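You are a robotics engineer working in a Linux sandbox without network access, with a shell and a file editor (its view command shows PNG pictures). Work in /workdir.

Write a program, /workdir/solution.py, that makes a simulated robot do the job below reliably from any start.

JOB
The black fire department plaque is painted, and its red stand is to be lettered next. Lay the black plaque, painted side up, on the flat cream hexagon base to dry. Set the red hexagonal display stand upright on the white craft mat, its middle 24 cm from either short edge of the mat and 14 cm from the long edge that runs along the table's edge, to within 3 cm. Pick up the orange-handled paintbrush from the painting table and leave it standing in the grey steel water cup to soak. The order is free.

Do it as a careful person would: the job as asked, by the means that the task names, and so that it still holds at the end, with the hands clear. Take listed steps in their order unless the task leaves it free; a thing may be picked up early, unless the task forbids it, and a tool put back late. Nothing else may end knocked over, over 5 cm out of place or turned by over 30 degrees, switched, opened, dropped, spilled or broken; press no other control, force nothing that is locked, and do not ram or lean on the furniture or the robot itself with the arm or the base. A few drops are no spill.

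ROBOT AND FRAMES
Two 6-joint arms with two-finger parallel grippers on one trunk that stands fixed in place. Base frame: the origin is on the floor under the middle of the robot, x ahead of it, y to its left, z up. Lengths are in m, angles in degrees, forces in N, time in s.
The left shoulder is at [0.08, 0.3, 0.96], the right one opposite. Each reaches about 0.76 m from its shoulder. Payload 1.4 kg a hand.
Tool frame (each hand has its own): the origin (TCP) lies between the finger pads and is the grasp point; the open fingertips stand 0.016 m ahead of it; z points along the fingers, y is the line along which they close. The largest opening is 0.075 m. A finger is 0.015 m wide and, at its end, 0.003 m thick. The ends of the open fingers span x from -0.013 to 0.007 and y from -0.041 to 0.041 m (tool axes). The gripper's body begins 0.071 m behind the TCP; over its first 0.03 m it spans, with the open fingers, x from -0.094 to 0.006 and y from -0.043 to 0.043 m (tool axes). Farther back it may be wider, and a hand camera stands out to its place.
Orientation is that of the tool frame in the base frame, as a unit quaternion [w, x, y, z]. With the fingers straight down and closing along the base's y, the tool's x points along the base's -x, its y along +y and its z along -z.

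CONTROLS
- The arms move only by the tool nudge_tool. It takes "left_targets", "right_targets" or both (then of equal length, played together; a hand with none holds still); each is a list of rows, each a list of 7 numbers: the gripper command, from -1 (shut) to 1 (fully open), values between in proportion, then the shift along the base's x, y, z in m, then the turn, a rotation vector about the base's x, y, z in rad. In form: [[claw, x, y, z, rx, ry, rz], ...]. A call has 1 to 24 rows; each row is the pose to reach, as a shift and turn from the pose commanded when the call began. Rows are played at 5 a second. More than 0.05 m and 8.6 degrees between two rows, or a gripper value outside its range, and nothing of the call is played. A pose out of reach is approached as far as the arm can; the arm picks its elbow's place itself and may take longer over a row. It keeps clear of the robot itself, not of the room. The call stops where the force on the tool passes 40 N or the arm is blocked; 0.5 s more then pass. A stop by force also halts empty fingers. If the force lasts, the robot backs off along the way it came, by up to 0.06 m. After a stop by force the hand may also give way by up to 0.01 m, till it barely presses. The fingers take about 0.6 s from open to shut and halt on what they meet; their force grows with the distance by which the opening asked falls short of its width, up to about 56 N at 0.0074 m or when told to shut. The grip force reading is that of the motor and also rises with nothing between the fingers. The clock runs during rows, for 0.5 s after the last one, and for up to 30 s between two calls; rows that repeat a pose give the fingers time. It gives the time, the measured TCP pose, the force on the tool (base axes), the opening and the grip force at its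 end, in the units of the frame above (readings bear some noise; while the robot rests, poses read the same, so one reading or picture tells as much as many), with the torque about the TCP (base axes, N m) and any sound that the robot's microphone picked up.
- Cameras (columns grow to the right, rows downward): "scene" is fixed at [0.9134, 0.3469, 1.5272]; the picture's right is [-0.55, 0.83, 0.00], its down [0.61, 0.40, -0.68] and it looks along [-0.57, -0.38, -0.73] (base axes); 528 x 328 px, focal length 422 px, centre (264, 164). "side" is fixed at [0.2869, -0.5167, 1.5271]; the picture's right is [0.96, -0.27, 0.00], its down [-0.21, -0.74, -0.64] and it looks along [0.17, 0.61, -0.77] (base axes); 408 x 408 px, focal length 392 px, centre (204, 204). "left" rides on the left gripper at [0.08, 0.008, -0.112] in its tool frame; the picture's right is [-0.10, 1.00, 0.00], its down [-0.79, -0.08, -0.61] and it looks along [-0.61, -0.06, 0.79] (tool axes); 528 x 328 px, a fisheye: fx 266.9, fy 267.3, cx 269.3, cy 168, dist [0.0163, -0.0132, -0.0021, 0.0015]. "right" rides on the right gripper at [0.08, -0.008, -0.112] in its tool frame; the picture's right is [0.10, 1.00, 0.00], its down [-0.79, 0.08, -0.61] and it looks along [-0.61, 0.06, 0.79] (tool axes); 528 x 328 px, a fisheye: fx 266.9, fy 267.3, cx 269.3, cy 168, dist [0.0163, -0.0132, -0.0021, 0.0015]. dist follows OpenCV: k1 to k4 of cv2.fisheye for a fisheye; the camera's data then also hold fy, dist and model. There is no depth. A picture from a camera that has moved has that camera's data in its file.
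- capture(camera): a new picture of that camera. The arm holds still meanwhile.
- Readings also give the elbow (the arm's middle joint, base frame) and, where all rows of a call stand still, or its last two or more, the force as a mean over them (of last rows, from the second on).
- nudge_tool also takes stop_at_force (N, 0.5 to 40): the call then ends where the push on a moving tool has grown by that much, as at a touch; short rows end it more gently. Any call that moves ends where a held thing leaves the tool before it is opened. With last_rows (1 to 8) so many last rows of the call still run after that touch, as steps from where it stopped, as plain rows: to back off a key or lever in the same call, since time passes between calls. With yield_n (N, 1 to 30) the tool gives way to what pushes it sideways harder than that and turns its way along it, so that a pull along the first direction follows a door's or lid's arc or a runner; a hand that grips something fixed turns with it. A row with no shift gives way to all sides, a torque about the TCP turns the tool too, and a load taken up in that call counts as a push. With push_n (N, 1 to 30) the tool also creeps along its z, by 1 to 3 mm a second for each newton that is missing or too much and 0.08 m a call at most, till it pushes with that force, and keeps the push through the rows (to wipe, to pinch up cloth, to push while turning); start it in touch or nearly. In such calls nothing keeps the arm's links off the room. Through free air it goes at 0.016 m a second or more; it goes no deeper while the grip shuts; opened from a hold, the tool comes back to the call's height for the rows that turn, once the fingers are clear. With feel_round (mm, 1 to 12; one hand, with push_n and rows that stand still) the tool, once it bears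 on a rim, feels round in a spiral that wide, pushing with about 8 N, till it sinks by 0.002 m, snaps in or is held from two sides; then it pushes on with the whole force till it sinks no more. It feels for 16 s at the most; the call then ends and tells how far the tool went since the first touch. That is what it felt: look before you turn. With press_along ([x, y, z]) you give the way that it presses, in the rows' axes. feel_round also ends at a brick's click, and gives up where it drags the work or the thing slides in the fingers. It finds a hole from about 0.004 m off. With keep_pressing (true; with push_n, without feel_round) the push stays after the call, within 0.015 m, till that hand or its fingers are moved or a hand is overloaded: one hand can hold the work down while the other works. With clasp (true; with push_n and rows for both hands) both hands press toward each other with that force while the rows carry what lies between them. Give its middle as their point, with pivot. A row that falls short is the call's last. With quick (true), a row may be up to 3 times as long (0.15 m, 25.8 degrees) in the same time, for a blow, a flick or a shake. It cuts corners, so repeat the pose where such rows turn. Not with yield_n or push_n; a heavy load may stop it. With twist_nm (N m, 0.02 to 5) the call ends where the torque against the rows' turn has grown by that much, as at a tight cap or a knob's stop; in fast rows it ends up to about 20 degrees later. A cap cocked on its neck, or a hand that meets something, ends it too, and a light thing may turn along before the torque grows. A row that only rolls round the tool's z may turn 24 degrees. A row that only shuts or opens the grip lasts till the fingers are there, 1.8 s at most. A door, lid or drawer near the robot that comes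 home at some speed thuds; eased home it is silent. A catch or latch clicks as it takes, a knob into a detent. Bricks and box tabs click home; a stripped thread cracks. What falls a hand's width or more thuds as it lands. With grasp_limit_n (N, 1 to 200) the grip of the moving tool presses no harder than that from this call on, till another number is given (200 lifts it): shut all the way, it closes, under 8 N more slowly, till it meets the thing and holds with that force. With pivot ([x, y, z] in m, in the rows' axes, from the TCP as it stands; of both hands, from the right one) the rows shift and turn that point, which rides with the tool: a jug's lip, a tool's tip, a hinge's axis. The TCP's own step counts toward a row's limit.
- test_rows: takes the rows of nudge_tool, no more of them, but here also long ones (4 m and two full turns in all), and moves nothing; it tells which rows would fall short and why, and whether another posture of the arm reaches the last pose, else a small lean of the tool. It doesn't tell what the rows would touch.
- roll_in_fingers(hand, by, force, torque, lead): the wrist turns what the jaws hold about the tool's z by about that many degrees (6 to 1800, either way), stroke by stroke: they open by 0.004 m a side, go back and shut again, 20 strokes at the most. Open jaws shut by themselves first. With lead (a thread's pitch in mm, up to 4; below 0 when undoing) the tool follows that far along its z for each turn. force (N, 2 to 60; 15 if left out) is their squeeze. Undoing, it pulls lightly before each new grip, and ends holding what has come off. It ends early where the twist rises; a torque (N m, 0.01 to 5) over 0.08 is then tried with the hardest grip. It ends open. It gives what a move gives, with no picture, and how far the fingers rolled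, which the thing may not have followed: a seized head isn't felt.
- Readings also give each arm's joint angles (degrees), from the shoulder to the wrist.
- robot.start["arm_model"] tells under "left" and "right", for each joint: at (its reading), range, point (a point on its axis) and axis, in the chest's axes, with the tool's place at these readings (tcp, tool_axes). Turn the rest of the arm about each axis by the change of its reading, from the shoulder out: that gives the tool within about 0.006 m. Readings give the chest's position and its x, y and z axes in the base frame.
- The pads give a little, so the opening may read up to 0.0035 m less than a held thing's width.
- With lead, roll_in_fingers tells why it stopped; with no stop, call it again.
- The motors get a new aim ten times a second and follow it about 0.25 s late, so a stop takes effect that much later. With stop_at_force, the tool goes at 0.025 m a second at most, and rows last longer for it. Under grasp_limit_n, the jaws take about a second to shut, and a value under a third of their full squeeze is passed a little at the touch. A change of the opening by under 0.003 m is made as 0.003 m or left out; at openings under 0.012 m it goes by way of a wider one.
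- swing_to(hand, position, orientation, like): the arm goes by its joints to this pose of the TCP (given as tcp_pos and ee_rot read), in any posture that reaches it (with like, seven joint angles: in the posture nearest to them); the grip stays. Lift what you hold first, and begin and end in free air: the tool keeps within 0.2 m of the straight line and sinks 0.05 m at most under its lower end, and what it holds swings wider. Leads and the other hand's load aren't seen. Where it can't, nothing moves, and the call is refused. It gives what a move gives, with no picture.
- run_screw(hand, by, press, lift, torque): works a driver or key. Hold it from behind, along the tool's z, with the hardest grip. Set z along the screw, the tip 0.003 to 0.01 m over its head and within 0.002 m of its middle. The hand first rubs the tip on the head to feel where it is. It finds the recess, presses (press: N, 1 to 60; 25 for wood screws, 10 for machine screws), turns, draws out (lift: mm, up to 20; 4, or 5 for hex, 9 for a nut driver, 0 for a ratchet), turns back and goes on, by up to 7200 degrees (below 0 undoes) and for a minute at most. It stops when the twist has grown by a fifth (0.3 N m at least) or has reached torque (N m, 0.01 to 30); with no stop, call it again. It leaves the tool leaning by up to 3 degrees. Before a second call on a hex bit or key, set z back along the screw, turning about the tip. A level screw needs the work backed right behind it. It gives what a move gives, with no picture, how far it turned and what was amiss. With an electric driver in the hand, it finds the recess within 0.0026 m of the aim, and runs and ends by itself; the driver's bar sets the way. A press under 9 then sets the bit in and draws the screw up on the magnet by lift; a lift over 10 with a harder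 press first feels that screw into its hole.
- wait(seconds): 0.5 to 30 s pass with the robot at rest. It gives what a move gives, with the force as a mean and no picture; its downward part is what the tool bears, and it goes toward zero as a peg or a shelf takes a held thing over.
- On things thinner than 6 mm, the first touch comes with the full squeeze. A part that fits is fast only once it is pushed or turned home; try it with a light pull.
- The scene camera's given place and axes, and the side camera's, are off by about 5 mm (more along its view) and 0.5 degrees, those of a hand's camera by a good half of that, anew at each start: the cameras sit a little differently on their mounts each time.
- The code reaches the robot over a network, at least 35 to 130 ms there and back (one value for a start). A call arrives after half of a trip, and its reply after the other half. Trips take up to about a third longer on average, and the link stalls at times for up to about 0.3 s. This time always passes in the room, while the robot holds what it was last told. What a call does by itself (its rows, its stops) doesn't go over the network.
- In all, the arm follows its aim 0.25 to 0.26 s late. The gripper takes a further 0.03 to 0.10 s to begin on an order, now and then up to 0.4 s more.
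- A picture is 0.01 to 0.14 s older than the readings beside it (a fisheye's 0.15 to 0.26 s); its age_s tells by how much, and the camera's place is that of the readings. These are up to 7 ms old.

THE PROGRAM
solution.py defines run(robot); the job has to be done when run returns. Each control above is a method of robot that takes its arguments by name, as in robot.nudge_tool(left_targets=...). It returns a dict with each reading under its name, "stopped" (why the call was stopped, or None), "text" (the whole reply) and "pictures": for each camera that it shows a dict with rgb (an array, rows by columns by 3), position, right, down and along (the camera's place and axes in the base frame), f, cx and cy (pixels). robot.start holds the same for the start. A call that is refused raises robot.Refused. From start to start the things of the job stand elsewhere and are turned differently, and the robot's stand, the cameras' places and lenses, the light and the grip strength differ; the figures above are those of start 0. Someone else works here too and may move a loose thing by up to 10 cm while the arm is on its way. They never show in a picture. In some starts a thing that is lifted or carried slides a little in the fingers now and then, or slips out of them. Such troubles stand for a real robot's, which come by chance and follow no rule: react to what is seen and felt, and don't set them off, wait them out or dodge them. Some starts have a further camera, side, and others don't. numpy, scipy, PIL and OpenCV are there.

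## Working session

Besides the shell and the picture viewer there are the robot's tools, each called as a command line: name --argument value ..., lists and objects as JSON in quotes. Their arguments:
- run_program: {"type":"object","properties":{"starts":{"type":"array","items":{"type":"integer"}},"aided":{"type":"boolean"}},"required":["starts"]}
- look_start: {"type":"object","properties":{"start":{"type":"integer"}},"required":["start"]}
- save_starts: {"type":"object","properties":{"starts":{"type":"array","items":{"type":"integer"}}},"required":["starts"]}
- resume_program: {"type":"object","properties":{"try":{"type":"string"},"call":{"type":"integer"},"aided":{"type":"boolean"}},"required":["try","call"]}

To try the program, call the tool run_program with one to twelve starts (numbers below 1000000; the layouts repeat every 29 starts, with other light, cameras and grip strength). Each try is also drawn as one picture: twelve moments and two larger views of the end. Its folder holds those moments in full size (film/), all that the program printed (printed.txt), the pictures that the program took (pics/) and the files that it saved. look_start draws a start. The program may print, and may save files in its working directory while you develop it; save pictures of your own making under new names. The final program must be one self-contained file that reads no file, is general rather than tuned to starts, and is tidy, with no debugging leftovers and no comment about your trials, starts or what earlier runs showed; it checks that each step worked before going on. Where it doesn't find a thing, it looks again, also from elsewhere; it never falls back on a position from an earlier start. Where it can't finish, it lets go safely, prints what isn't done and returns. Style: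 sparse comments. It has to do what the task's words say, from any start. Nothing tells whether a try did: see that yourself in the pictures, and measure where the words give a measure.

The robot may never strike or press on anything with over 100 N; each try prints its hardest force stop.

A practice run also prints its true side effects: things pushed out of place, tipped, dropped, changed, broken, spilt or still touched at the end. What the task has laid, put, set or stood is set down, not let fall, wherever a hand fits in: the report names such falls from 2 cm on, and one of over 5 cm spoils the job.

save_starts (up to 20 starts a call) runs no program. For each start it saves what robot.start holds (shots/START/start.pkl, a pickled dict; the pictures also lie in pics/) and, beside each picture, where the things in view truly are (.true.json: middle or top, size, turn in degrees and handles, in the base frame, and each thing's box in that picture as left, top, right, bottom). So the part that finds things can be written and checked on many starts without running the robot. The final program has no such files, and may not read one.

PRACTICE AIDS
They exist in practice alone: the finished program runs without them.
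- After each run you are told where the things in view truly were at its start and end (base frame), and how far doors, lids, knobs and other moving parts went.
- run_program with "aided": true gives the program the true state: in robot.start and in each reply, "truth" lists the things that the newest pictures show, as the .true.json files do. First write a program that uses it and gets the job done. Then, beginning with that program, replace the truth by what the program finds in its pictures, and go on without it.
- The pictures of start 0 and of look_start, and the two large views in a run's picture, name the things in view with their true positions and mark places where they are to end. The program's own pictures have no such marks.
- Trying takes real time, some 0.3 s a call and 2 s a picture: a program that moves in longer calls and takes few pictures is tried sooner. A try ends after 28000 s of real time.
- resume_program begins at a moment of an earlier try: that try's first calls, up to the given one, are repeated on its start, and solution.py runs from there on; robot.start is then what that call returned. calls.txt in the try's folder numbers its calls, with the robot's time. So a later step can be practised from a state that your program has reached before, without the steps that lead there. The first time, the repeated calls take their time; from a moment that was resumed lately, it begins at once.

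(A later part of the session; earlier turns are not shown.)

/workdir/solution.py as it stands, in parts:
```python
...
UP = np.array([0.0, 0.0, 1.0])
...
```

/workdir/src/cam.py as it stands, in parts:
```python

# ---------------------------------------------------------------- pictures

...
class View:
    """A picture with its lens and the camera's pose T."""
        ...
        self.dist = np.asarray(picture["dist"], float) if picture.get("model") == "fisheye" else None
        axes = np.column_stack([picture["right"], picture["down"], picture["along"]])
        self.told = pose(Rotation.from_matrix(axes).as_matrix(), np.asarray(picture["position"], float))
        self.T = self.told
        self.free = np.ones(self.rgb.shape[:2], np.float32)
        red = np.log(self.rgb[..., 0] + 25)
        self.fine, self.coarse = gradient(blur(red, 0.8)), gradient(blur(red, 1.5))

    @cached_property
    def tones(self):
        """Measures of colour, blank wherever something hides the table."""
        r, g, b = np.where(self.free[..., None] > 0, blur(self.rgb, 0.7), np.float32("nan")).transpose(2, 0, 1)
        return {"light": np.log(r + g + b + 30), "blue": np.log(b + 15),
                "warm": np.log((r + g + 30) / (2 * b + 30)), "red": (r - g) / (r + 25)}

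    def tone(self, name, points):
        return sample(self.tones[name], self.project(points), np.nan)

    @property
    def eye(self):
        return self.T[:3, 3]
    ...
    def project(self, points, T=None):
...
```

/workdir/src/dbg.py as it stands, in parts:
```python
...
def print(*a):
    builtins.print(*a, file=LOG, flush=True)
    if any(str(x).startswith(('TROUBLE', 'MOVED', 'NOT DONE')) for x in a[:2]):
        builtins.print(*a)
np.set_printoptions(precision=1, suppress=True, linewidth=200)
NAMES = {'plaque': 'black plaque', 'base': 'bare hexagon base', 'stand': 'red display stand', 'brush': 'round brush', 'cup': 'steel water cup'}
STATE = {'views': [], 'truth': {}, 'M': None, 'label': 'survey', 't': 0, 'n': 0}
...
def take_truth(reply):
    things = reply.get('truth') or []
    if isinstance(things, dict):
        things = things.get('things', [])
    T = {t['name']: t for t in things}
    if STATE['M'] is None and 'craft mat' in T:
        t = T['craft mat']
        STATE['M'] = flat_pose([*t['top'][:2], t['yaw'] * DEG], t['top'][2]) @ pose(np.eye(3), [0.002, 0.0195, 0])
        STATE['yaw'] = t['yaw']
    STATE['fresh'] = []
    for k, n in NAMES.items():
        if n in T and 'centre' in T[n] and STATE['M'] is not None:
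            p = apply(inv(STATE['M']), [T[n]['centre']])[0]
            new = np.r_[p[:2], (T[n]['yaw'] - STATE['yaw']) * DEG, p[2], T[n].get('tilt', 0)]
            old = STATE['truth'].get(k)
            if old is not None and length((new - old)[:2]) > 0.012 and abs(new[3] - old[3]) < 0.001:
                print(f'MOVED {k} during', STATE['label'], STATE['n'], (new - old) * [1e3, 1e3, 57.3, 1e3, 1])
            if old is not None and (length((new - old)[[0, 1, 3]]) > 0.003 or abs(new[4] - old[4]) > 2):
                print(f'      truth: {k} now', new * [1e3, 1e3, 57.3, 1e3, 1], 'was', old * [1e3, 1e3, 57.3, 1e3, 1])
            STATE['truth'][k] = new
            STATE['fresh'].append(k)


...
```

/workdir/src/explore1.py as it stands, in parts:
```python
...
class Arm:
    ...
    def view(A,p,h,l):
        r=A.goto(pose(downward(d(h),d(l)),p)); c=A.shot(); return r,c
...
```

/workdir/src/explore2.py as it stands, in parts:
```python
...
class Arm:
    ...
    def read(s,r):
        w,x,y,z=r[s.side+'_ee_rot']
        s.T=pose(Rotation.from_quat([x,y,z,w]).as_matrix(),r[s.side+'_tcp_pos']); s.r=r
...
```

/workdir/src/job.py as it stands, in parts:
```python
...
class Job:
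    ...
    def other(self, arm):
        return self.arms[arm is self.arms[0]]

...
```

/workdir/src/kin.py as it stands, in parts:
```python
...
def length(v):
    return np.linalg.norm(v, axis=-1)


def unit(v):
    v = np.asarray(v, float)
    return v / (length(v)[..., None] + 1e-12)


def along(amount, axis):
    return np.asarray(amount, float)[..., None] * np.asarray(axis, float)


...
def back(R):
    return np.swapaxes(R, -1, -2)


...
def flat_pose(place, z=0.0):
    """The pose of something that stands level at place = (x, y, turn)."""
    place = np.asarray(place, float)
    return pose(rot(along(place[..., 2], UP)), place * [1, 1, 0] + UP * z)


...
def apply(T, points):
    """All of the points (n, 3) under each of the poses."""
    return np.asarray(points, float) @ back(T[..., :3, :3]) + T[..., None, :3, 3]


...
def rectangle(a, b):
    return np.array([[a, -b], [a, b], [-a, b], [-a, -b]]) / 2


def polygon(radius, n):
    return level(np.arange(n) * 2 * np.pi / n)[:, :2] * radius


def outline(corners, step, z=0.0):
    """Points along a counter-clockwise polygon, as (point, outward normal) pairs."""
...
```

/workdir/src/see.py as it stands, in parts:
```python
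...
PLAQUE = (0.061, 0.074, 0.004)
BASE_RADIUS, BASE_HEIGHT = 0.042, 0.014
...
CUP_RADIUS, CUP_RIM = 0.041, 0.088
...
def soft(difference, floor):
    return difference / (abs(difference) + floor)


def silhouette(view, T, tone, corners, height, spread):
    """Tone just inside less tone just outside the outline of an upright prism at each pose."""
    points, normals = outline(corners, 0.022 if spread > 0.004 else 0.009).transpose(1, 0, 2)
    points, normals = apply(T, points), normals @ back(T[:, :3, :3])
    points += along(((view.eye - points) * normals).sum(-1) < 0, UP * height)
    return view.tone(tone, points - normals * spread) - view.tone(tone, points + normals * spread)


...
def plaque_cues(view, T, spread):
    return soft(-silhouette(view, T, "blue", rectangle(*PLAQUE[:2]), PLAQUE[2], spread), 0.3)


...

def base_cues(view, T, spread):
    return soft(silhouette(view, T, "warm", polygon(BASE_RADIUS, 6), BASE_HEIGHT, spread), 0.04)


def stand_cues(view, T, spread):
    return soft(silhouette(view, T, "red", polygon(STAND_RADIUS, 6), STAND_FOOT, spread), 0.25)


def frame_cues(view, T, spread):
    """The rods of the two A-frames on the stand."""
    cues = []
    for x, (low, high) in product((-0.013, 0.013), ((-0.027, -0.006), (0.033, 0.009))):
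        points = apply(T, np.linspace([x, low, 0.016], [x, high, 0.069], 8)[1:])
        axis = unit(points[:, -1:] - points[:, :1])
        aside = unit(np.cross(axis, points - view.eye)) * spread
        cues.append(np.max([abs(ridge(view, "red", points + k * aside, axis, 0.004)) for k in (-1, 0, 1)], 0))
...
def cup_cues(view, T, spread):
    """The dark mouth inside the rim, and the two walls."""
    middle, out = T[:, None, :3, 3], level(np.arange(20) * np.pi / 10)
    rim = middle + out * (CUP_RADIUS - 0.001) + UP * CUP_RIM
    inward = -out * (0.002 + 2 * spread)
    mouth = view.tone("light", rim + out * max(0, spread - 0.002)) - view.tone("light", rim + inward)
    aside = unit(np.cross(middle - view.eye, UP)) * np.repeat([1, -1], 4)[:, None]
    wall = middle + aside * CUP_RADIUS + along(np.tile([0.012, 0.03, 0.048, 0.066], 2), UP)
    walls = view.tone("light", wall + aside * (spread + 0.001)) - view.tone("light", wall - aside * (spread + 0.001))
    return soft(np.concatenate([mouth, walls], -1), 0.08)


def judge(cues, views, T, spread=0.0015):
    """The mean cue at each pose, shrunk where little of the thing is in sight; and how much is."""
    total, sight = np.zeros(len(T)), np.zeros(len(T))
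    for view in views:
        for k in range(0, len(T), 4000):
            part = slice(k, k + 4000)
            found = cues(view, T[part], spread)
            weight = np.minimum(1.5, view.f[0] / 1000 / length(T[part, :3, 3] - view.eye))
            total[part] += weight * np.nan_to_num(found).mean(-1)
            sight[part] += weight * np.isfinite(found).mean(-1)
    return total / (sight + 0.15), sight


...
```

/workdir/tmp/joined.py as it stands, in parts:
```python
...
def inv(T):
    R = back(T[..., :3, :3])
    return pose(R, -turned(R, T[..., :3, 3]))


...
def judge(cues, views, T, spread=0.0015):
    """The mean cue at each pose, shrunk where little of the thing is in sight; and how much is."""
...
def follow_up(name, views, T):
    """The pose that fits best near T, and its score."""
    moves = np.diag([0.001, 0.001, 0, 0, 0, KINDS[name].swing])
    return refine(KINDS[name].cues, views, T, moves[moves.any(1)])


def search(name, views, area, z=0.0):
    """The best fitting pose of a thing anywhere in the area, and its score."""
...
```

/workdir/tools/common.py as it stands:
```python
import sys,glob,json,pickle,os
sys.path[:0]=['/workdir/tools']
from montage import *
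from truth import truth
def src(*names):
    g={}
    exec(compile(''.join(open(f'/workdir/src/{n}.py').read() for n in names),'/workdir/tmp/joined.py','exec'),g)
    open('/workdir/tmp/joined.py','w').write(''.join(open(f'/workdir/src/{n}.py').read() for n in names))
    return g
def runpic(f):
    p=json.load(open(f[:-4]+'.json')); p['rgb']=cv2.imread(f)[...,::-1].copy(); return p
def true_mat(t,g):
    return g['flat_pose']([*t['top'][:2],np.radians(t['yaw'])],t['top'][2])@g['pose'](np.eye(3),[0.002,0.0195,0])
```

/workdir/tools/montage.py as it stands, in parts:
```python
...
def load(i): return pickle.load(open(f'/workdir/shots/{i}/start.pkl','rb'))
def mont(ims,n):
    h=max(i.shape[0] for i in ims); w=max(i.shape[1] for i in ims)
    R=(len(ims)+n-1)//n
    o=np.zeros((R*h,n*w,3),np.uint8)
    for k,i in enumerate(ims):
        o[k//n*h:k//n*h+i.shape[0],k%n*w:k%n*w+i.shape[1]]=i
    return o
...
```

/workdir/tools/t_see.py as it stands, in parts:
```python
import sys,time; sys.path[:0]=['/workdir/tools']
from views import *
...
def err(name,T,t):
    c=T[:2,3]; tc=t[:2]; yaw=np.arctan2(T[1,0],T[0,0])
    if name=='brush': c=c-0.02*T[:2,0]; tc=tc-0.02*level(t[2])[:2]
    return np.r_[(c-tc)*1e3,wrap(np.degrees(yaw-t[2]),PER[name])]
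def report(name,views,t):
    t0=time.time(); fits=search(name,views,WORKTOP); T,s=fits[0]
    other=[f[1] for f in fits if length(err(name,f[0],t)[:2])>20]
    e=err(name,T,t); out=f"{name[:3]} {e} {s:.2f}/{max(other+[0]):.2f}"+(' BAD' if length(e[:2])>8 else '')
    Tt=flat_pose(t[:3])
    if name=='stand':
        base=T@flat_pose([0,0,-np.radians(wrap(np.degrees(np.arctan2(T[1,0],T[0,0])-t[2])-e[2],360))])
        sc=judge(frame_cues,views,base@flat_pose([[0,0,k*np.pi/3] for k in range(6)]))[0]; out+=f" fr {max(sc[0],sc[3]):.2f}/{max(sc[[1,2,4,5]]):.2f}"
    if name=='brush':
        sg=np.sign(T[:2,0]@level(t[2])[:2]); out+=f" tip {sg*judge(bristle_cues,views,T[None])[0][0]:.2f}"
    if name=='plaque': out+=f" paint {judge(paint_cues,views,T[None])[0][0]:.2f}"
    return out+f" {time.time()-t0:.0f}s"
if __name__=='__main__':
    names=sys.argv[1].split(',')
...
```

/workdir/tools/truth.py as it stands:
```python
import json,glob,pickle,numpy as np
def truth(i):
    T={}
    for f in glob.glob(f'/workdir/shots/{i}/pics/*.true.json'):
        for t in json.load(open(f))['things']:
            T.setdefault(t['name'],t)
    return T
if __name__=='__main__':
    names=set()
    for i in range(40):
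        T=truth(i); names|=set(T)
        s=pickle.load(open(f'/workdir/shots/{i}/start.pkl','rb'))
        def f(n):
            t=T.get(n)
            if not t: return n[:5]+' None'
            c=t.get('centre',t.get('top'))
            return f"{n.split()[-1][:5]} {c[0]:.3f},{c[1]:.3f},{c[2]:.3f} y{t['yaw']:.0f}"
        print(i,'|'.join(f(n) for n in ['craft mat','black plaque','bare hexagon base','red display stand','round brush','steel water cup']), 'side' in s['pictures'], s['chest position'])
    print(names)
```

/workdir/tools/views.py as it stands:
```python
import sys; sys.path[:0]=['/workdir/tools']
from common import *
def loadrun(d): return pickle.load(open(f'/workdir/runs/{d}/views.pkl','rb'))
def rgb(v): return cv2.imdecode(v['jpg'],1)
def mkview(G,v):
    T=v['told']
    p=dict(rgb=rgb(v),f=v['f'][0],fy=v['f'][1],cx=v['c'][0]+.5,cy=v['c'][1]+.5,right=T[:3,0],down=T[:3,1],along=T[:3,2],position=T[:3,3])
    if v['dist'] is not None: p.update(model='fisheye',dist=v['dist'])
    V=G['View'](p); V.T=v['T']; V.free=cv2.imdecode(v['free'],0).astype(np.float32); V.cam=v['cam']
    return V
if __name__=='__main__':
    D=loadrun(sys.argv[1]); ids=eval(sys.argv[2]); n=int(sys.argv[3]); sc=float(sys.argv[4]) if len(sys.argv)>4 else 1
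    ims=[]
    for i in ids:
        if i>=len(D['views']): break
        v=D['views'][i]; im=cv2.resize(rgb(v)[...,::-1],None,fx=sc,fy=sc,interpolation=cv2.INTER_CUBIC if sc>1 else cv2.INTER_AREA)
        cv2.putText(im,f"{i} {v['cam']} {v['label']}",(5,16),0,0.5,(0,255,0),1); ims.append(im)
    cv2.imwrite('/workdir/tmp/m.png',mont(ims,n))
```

```bash
cd /workdir && python - <<'EOF'
s=open('/workdir/src/see.py').read()
s=s.replace('''    return soft(silhouette(view, T, "warm", polygon(BASE_RADIUS, 6), BASE_HEIGHT, spread), 0.04)
''','''    top = apply(T, np.pad(polygon(0.025, 6), ((0, 0), (0, 1)), constant_values=BASE_HEIGHT))
    not_cream = np.nan_to_num(view.tone("red", top) > 0.3).mean(-1, keepdims=True)
    return soft(silhouette(view, T, "warm", polygon(BASE_RADIUS, 6), BASE_HEIGHT, spread), 0.04) - not_cream
''')
open('/workdir/src/see.py','w').write(s)
for f in ['tools/common.py','src/dbg.py']:
    s=open('/workdir/'+f).read().replace('[0.002,0.0195,0]','[0.0005,0.021,0]').replace('[0.002, 0.0195, 0]','[0.0005, 0.021, 0]'); open('/workdir/'+f,'w').write(s)
EOF
cat > tools/t_fixed.py <<'EOF'
import sys,time; sys.path[:0]=['/workdir/tools']
from t_see import *
NAMES = {'plaque': 'black plaque', 'base': 'bare hexagon base', 'stand': 'red display stand', 'brush': 'round brush', 'cup': 'steel water cup'}
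F=pickle.load(open('tmp/fixed.pkl','rb'))
def fixed_case(i):
    s=load(i); T=truth(i); M=true_mat(T['craft mat'],G); views=[]
    for c in ('scene','side'):
        V=View(s['pictures'][c]); V.T=F[i,c]; views.append(V)
    tr={k:np.r_[apply(inv(M),[T[n]['centre']])[0][:2],np.radians(T[n]['yaw']-T['craft mat']['yaw'])] for k,n in NAMES.items() if n in T}
    return views,tr
if __name__=='__main__':
    names=sys.argv[1].split(',')
    for i in eval(sys.argv[2]):
        views,tr=fixed_case(i)
        print(i,' | '.join(report(n,views,tr[n])[:-3] for n in names if n in tr),flush=True)
EOF
python tools/t_fixed.py plaque,base,stand,brush,cup "range(40)" | sed 's/\[[^]]*\] //g'
```

```text
0 pla 0.45/0.22 paint 0.31 | bas 0.31/0.31 BAD | sta 0.33/0.00 fr 0.12/0.08 | bru 0.30/0.23 tip 0.30 | cup 0.51/0.33
1 pla 0.39/0.24 paint 0.27 | bas 0.26/0.26 BAD | sta 0.36/0.00 fr 0.15/0.07 | bru 0.28/0.00 tip 0.37 | cup 0.49/0.31
2 pla 0.54/0.27 paint 0.38 | bas 0.42/0.42 BAD | sta 0.36/0.00 fr 0.22/0.13 | bru 0.47/0.34 tip 0.50 | cup 0.44/0.20
3 pla 0.43/0.22 paint 0.33 | bas 0.27/0.27 BAD | sta 0.27/0.09 fr 0.09/0.10 | bru 0.31/0.00 tip 0.32 | cup 0.53/0.28
4 pla 0.42/0.28 paint 0.24 | bas 0.26/0.26 BAD | sta 0.30/0.00 fr 0.12/0.10 | bru 0.46/0.30 tip 0.10 | cup 0.50/0.35
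5 pla 0.45/0.28 paint 0.47 | bas 0.41/0.41 BAD | sta 0.35/0.00 fr 0.07/0.10 | bru 0.41/0.34 tip 0.52 | cup 0.36/0.29
6 pla 0.40/0.26 paint 0.30 | bas 0.34/0.34 BAD | sta 0.32/0.00 fr 0.09/0.08 | bru 0.38/0.00 tip 0.18 | cup 0.42/0.36
7 pla 0.28/0.24 paint 0.41 | bas 0.25/0.25 BAD | sta 0.26/0.00 fr 0.05/0.07 | bru 0.25/0.06 tip 0.09 | cup 0.51/0.35
8 pla 0.50/0.23 paint 0.32 | bas 0.34/0.29 | sta 0.38/0.10 fr 0.14/0.09 | bru 0.49/0.34 tip 0.31 | cup 0.47/0.31
9 pla 0.49/0.23 paint 0.32 | bas 0.28/0.28 BAD | sta 0.35/0.09 fr 0.16/0.10 | bru 0.49/0.00 tip 0.40 | cup 0.48/0.32
10 pla 0.42/0.23 paint 0.34 | bas 0.27/0.27 BAD | sta 0.33/0.00 fr 0.10/0.06 | bru 0.43/0.31 tip 0.24 | cup 0.52/0.37
11 pla 0.54/0.26 paint 0.39 | bas 0.26/0.26 BAD | sta 0.33/0.11 fr 0.13/0.11 | bru 0.46/0.31 tip 0.36 | cup 0.47/0.36
12 pla 0.49/0.27 paint 0.43 | bas 0.35/0.28 | sta 0.33/0.10 fr 0.14/0.12 | bru 0.52/0.35 tip 0.21 | cup 0.46/0.35
13 pla 0.45/0.26 paint 0.43 | bas 0.28/0.28 BAD | sta 0.33/0.00 fr 0.18/0.10 | bru 0.46/0.33 tip 0.28 | cup 0.50/0.35
14 pla 0.43/0.24 paint 0.47 | bas 0.32/0.32 BAD | sta 0.28/0.00 fr 0.15/0.08 | bru 0.22/0.17 tip 0.33 | cup 0.42/0.30
15 pla 0.51/0.20 paint 0.30 | bas 0.29/0.29 BAD | sta 0.38/0.08 fr 0.17/0.09 | bru 0.48/0.34 tip 0.15 | cup 0.48/0.33
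16 pla 0.44/0.25 paint 0.13 | bas 0.31/0.31 BAD | sta 0.35/0.13 fr 0.15/0.16 | bru 0.42/0.32 tip 0.18 | cup 0.57/0.29
17 pla 0.48/0.25 paint 0.42 | bas 0.34/0.34 BAD | sta 0.34/0.11 fr 0.10/0.09 | bru 0.47/0.30 tip 0.33 | cup 0.41/0.24
18 pla 0.41/0.24 paint 0.41 | bas 0.31/0.31 BAD | sta 0.31/0.00 fr 0.10/0.09 | bru 0.39/0.28 tip 0.31 | cup 0.45/0.31
19 pla 0.56/0.24 paint 0.41 | bas 0.34/0.25 | sta 0.37/0.00 fr 0.15/0.16 | bru 0.52/0.34 tip 0.39 | cup 0.29/0.29 BAD
20 pla 0.41/0.30 paint 0.47 | bas 0.25/0.21 | sta 0.32/0.00 fr 0.14/0.11 | bru 0.34/0.00 tip 0.47 | cup 0.55/0.26
21 pla 0.47/0.29 paint 0.44 | bas 0.30/0.30 BAD | sta 0.34/0.00 fr 0.13/0.10 | bru 0.41/0.28 tip -0.06 | cup 0.52/0.23
22 pla 0.42/0.24 paint 0.15 | bas 0.30/0.30 BAD | sta 0.36/0.00 fr 0.14/0.09 | bru 0.29/0.00 tip -0.13 | cup 0.50/0.31
23 pla 0.51/0.24 paint 0.19 | bas 0.32/0.32 BAD | sta 0.36/0.00 fr 0.18/0.13 | bru 0.37/0.24 tip 0.12 | cup 0.53/0.00
24 pla 0.45/0.24 paint 0.43 | bas 0.35/0.35 BAD | sta 0.36/0.10 fr 0.13/0.08 | bru 0.42/0.32 tip 0.17 | cup 0.49/0.37
25 pla 0.52/0.28 paint 0.40 | bas 0.28/0.28 BAD | sta 0.36/0.00 fr 0.14/0.09 | bru 0.39/0.00 tip 0.58 | cup 0.50/0.24
26 pla 0.52/0.24 paint 0.09 | bas 0.27/0.27 BAD | sta 0.35/0.00 fr 0.18/0.09 | bru 0.33/0.20 tip -0.17 | cup 0.50/0.26
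27 pla 0.39/0.21 paint 0.16 | bas 0.20/0.20 BAD | sta 0.31/0.00 fr 0.11/0.09 | bru 0.31/0.00 tip -0.06 | cup 0.43/0.25
28 pla 0.47/0.28 paint 0.50 | bas 0.36/0.23 | sta 0.38/0.08 fr 0.15/0.08 | bru 0.34/0.00 tip 0.27 | cup 0.42/0.36
29 pla 0.45/0.23 paint 0.40 | bas 0.33/0.33 BAD | sta 0.34/0.09 fr 0.12/0.09 | bru 0.38/0.23 tip 0.38 | cup 0.50/0.28
30 pla 0.41/0.23 paint 0.30 | bas 0.26/0.26 BAD | sta 0.33/0.00 fr 0.16/0.04 | bru 0.24/0.15 tip 0.20 | cup 0.49/0.40
31 pla 0.47/0.31 paint 0.51 | bas 0.31/0.31 BAD | sta 0.32/0.10 fr 0.22/0.13 | bru 0.45/0.36 tip 0.39 | cup 0.43/0.34
32 pla 0.40/0.20 paint 0.23 | bas 0.22/0.22 BAD | sta 0.28/0.00 fr 0.12/0.06 | bru 0.31/0.19 tip 0.12 | cup 0.50/0.32
33 pla 0.43/0.29 paint 0.36 | bas 0.27/0.27 BAD | sta 0.31/0.00 fr 0.11/0.09 | bru 0.45/0.30 tip 0.12 | cup 0.44/0.27
34 pla 0.54/0.29 paint 0.37 | bas 0.39/0.39 BAD | sta 0.40/0.00 fr 0.15/0.13 | bru 0.47/0.37 tip 0.52 | cup 0.41/0.35
35 pla 0.55/0.21 paint 0.22 | bas 0.24/0.24 BAD | sta 0.36/0.00 fr 0.19/0.12 | bru 0.46/0.00 tip 0.24 | cup 0.38/0.38 BAD
36 pla 0.40/0.21 paint 0.36 | bas 0.26/0.26 BAD | sta 0.32/0.00 fr 0.12/0.11 | bru 0.37/0.00 tip 0.14 | cup 0.55/0.32
37 pla 0.52/0.26 paint 0.34 | bas 0.37/0.29 | sta 0.36/0.10 fr 0.15/0.08 | bru 0.53/0.36 tip 0.26 | cup 0.47/0.36
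38 pla 0.39/0.23 paint 0.09 | bas 0.27/0.27 BAD | sta 0.34/0.00 fr 0.12/0.07 | bru 0.38/0.00 tip 0.25 | cup 0.45/0.36
39 pla 0.55/0.23 paint 0.25 | bas 0.29/0.29 BAD | sta 0.38/0.10 fr 0.15/0.13 | bru 0.54/0.38 tip 0.28 | cup 0.53/0.34
```

```bash
cd /workdir && python - <<'EOF'
s=open('/workdir/src/see.py').read()
a=s.index('def base_cues'); b=s.index('def stand_cues')
s=s[:a]+'''def base_cues(view, T, spread):
    """A cream outline, with darker side faces under a plain top."""
    corners = polygon(BASE_RADIUS, 6)
    points, normals = outline(corners, 0.021, BASE_HEIGHT).transpose(1, 0, 2)
    points, normals = apply(T, points), normals @ back(T[:, :3, :3])
    facing = (unit(view.eye - points) * normals).sum(-1) > 0.25
    shade = view.tone("blue", points - normals * (spread + 0.001)) - view.tone("blue", points - UP * BASE_HEIGHT / 2)
    top = apply(T, np.pad(polygon(0.024, 8), ((0, 0), (0, 1)), constant_values=BASE_HEIGHT))
    warm = view.tone("warm", top)
    rough = np.nan_to_num(soft(abs(warm - np.roll(warm, 1, 1)), 0.1) + (view.tone("red", top) > 0.3)).mean(-1, keepdims=True)
    edge = soft(silhouette(view, T, "warm", corners, BASE_HEIGHT, spread), 0.04)
    return np.concatenate([edge, np.where(facing, 1.5 * soft(shade, 0.15), np.nan)], -1) - rough


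'''+s[b:]
s=s.replace('''    return soft(np.concatenate([mouth, walls], -1), 0.08)
''','''    front = middle + unit((view.eye - middle) * [1, 1, 0]) * CUP_RADIUS + along([0.015, 0.04, 0.065], UP)
    pale = np.nan_to_num(view.tone("light", front) > view.white - 0.7).mean(-1, keepdims=True)
    return soft(np.concatenate([mouth, walls], -1), 0.08) - 0.5 * pale
''')
open('/workdir/src/see.py','w').write(s)
s=open('/workdir/src/cam.py').read()
s=s.replace('''    def tone(self''','''    @cached_property
    def white(self):
        return np.nanpercentile(self.tones["light"], 97)

    def tone(self''')
open('/workdir/src/cam.py','w').write(s)
s=open('/workdir/tools/t_see.py').read()
s=s.replace('''    other=[f[1] for f in fits if length(err(name,f[0],t)[:2])>20]
''','''    other=[f[1] for f in fits if length(err(name,f[0],t)[:2])>20]
    wrong=[f[0][:2,3]*1e3 for f in fits if length(err(name,f[0],t)[:2])>20]
''').replace("+(' BAD' if","+(' @%d,%d'%tuple(wrong[0]) if wrong and other[0]>0.6*s else '')+(' BAD' if")
open('/workdir/tools/t_see.py','w').write(s)
EOF
python tools/t_see.py base,cup 008_start3 008_start4 008_start5 007_start0 007_start1 007_start2;  python tools/t_fixed.py base,cup "range(40)" | sed 's/\[[^]]*\] //g' | paste - -
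```

```text
008_start3 bas [ 2.2 -1.6 -0.4] 0.34/0.12 1s | cup [-1.8 -0.9 -0. ] 0.55/0.24 0s
008_start4 bas [ 2.2 -2.4  2.7] 0.39/0.10 1s | cup [ 0.5 -3.6 -0. ] 0.47/0.20 0s
008_start5 bas [ 1.3 -2.3 -2.7] 0.42/0.13 1s | cup [-0.3 -2.4 -0. ] 0.46/0.00 0s
007_start0 bas [ 1.9 -2.3  3.7] 0.33/0.13 1s | cup [-2.2 -1.3  0. ] 0.52/0.34 @301,-69 0s
007_start1 bas [ 1.5 -2.4 -0.4] 0.41/0.13 1s | cup [-1.7 -1.7 -0. ] 0.47/0.32 @276,-53 0s
007_start2 bas [ 2.4 -2.4 -1.1] 0.51/0.22 1s | cup [-1.4  2.  -0. ] 0.33/0.30 @-91,115 0s
0 bas 0.22/0.10 | cup 0.51/0.32 @-50,169	1 bas 0.26/0.14 | cup 0.49/0.19
2 bas 0.37/0.16 | cup 0.44/0.22	3 bas 0.19/0.12 @151,89 | cup 0.53/0.19
4 bas 0.28/0.13 | cup 0.50/0.27	5 bas 0.33/0.20 @136,-53 | cup 0.36/0.23 @429,-62
6 bas 0.26/0.15 | cup 0.42/0.36 @362,-42	7 bas 0.17/0.08 | cup 0.51/0.30
8 bas 0.38/0.21 | cup 0.47/0.30 @395,31	9 bas 0.26/0.09 | cup 0.48/0.26
10 bas 0.22/0.18 @140,-73 | cup 0.52/0.37 @360,-29	11 bas 0.26/0.21 @463,0 | cup 0.47/0.36 @337,155
12 bas 0.41/0.27 @140,-60 | cup 0.46/0.33 @347,35	13 bas 0.30/0.21 @117,-118 | cup 0.50/0.25
14 bas 0.23/0.08 | cup 0.42/0.30 @-112,176	15 bas 0.29/0.16 | cup 0.48/0.23
16 bas 0.26/0.17 @136,-59 | cup 0.57/0.24	17 bas 0.25/0.16 @140,66 | cup 0.41/0.24
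18 bas 0.28/0.16 | cup 0.45/0.31 @408,27	19 bas 0.37/0.27 @488,-180 | cup 0.28/0.28 @-50,200 BAD
20 bas 0.26/0.17 @375,-174 | cup 0.55/0.23	21 bas 0.24/0.12 | cup 0.52/0.23
22 bas 0.29/0.14 | cup 0.50/0.22	23 bas 0.30/0.11 | cup 0.53/0.00
24 bas 0.21/0.12 | cup 0.49/0.27	25 bas 0.19/0.13 @-127,0 | cup 0.50/0.24
26 bas 0.29/0.11 | cup 0.50/0.26	27 bas 0.18/0.12 @176,-74 | cup 0.43/0.17
28 bas 0.40/0.14 | cup 0.36/0.30 @-114,159	29 bas 0.28/0.10 | cup 0.50/0.28
30 bas 0.22/0.14 @130,-67 | cup 0.49/0.22	31 bas 0.24/0.20 @166,-57 | cup 0.43/0.34 @-90,194
32 bas 0.18/0.12 @-19,-132 | cup 0.50/0.20	33 bas 0.31/0.10 | cup 0.44/0.27 @403,93
34 bas 0.33/0.20 @136,-55 | cup 0.41/0.35 @-50,172	35 bas 0.29/0.15 | cup 0.34/0.28 @351,-16
36 bas 0.25/0.12 | cup 0.55/0.32	37 bas 0.42/0.23 | cup 0.47/0.32 @394,37
38 bas 0.22/0.09 | cup 0.45/0.25	39 bas 0.33/0.28 @141,-76 | cup 0.53/0.29
```

```bash
cd /workdir && cat > tools/t_single.py <<'EOF'
import sys,time; sys.path[:0]=['/workdir/tools']
from t_see import *
Z={'plaque':.002,'base':.007,'stand':.037,'brush':.004,'cup':.043}
R={}
for d in sys.argv[1:]:
    D=loadrun(d)
    for i,v in enumerate(D['views']):
        if v['dist'] is None: continue
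        V=mkview(G,v)
        for name in KINDS:
            t=v['truth'][name].copy(); t[:2]+=[.0015,-.0015] if d<'009' else 0
            if abs(t[3]-Z[name])>.003: continue
            if name=='base' and v['truth']['plaque'][3]>.01: continue
            T=flat_pose(t[:3]); sight=judge(KINDS[name].cues,[V],T[None])[1][0]
            if sight<0.35 or (v['label'] not in('survey',name) and name not in ('cup','base')): continue
            Tf,s=follow_up(name,[V],T); e=err(name,Tf,t)
            fits=search(name,[V],np.clip([t[:2]-.15,t[:2]+.15],*WORKTOP)); best=fits[0]
            other=max([f[1] for f in fits if length(err(name,f[0],t)[:2])>20]+[0])
            R.setdefault((name,v['label']==name),[]).append((s,other,length(e[:2]),abs(e[2]),sight,length(err(name,best[0],t)[:2])>8))
np.set_printoptions(precision=2)
for k in sorted(R):
    a=np.array(R[k]); print(k,len(a),'true',np.percentile(a[:,0],[0,5,50]),'false',np.percentile(a[:,1],[50,95,100]),'err',np.percentile(a[:,2],[50,95,100]),'yaw',np.percentile(a[:,3],[50,100]),'wrong',int(a[:,5].sum()))
EOF
python tools/t_single.py 008_start3 008_start4 008_start5 007_start0 007_start1 007_start2 007_start3
```

```text
('base', False) 61 true [0.17 0.2  0.33] false [0.31 0.55 0.61] err [ 1.4   4.03 10.11] yaw [ 2.7  16.95] wrong 31
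('brush', False) 36 true [0.39 0.46 0.51] false [0.38 0.5  0.54] err [1.93 3.54 4.8 ] yaw [0.56 1.47] wrong 1
('brush', True) 37 true [0.51 0.52 0.58] false [0.44 0.51 0.52] err [1.71 2.55 3.  ] yaw [0.28 1.12] wrong 0
('cup', False) 61 true [0.08 0.12 0.31] false [0.32 0.45 0.5 ] err [ 5.63 31.05 38.06] yaw [0. 0.] wrong 38
('plaque', False) 39 true [0.36 0.44 0.55] false [0.3  0.39 0.45] err [1.49 2.46 3.58] yaw [0.  1.2] wrong 0
('plaque', True) 24 true [0.54 0.55 0.64] false [0.37 0.53 0.58] err [ 1.46  3.41 25.76] yaw [0.45 2.1 ] wrong 2
('stand', False) 35 true [0.22 0.25 0.35] false [0.09 0.14 0.17] err [1.35 2.58 3.4 ] yaw [0.9  3.45] wrong 0
('stand', True) 28 true [0.39 0.43 0.46] false [0.11 0.18 0.18] err [2.05 3.74 5.81] yaw [0.6  4.35] wrong 0
```

```bash
cd /workdir && python - <<'EOF'
s=open('/workdir/src/see.py').read()
s=s.replace('''    total, sight = np.zeros(len(T)), np.zeros(len(T))
''','''    total, sight, doubt = np.zeros((3, len(T)))
''').replace('''            sight[part] += weight * np.isfinite(found).mean(-1)
    return total / (sight + 0.15), sight''','''            sight[part] += weight * np.isfinite(found).mean(-1)
            doubt[part] = np.maximum(doubt[part], 0.4 * weight)
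    return total / (sight + doubt), sight''')
s=s.replace('''    return soft(-silhouette(view, T, "blue", rectangle(*PLAQUE[:2]), PLAQUE[2], spread), 0.3)
''','''    """A dark outline, with a dark margin all round inside it."""
    margin = view.tone("blue", apply(T, outline(rectangle(0.05, 0.062), 0.019, PLAQUE[2])[:, 0]))
    edge = soft(-silhouette(view, T, "blue", rectangle(*PLAQUE[:2]), PLAQUE[2], spread), 0.3)
    return edge - 0.5 * (margin > view.white - 2.2).mean(-1, keepdims=True)
''')
open('/workdir/src/see.py','w').write(s)
s=open('/workdir/tools/t_single.py').read()
s=s.replace("            R.setdefault","""            if length(err(name,best[0],t)[:2])>8 or other>0.8*s and name=='plaque':
                im=V.rgb[...,::-1].astype(np.uint8).copy()
                for T,c in ((Tf,(0,255,0)),([f for f in fits if length(err(name,f[0],t)[:2])>8][0][0],(255,0,255))):
                    M={'plaque':outline(rectangle(*PLAQUE[:2]),.005,.004),'base':outline(polygon(.042,6),.005,.014),'cup':outline(polygon(.041,20),.005,.088),'stand':outline(polygon(.05,6),.005,.014),'brush':outline(rectangle(.18,.008),.005)}[name][:,0]
                    for p in V.project(apply(T,M)): cv2.circle(im,tuple(np.round(p).astype(int)),1,c,-1)
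                cv2.putText(im,f"{d[-8:]} {i} {s:.2f}/{best[1]:.2f}",(5,322),0,0.7,(0,255,255),2); W.setdefault(name,[]).append(cv2.resize(im,None,fx=.6,fy=.6,interpolation=cv2.INTER_AREA))
            R.setdefault""").replace("R={}","R={};W={}")
s+="\ncv2.imwrite('tmp/m.png',mont(sum([w[::max(1,len(w)//10)][:10] for w in W.values()],[]),5))\n"
open('/workdir/tools/t_single.py','w').write(s)
EOF
python tools/t_single.py 008_start3 008_start4 008_start5 007_start0 007_start1 007_start2 007_start3
```

```text
('base', False) 61 true [0.15 0.17 0.26] false [0.21 0.36 0.41] err [ 1.43  4.03 10.27] yaw [ 2.85 16.95] wrong 20
('brush', False) 36 true [0.3  0.36 0.42] false [0.31 0.41 0.44] err [1.79 3.47 4.8 ] yaw [0.56 1.54] wrong 2
('brush', True) 37 true [0.37 0.41 0.44] false [0.33 0.38 0.38] err [1.7  3.   4.04] yaw [0.28 1.12] wrong 0
('cup', False) 61 true [0.07 0.12 0.27] false [0.25 0.35 0.37] err [ 6.52 29.03 37.5 ] yaw [0. 0.] wrong 32
('plaque', False) 39 true [0.01 0.16 0.29] false [0.22 0.27 0.29] err [1.85 3.44 6.93] yaw [0.9  4.95] wrong 9
('plaque', True) 24 true [0.33 0.4  0.46] false [0.25 0.31 0.4 ] err [ 1.73  3.34 25.58] yaw [0.6 1.5] wrong 2
('stand', False) 35 true [0.21 0.22 0.3 ] false [0.   0.11 0.13] err [1.35 2.61 3.4 ] yaw [0.9  3.45] wrong 0
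('stand', True) 28 true [0.31 0.32 0.35] false [0.   0.13 0.15] err [2.12 3.77 6.02] yaw [0.6  4.35] wrong 0
```

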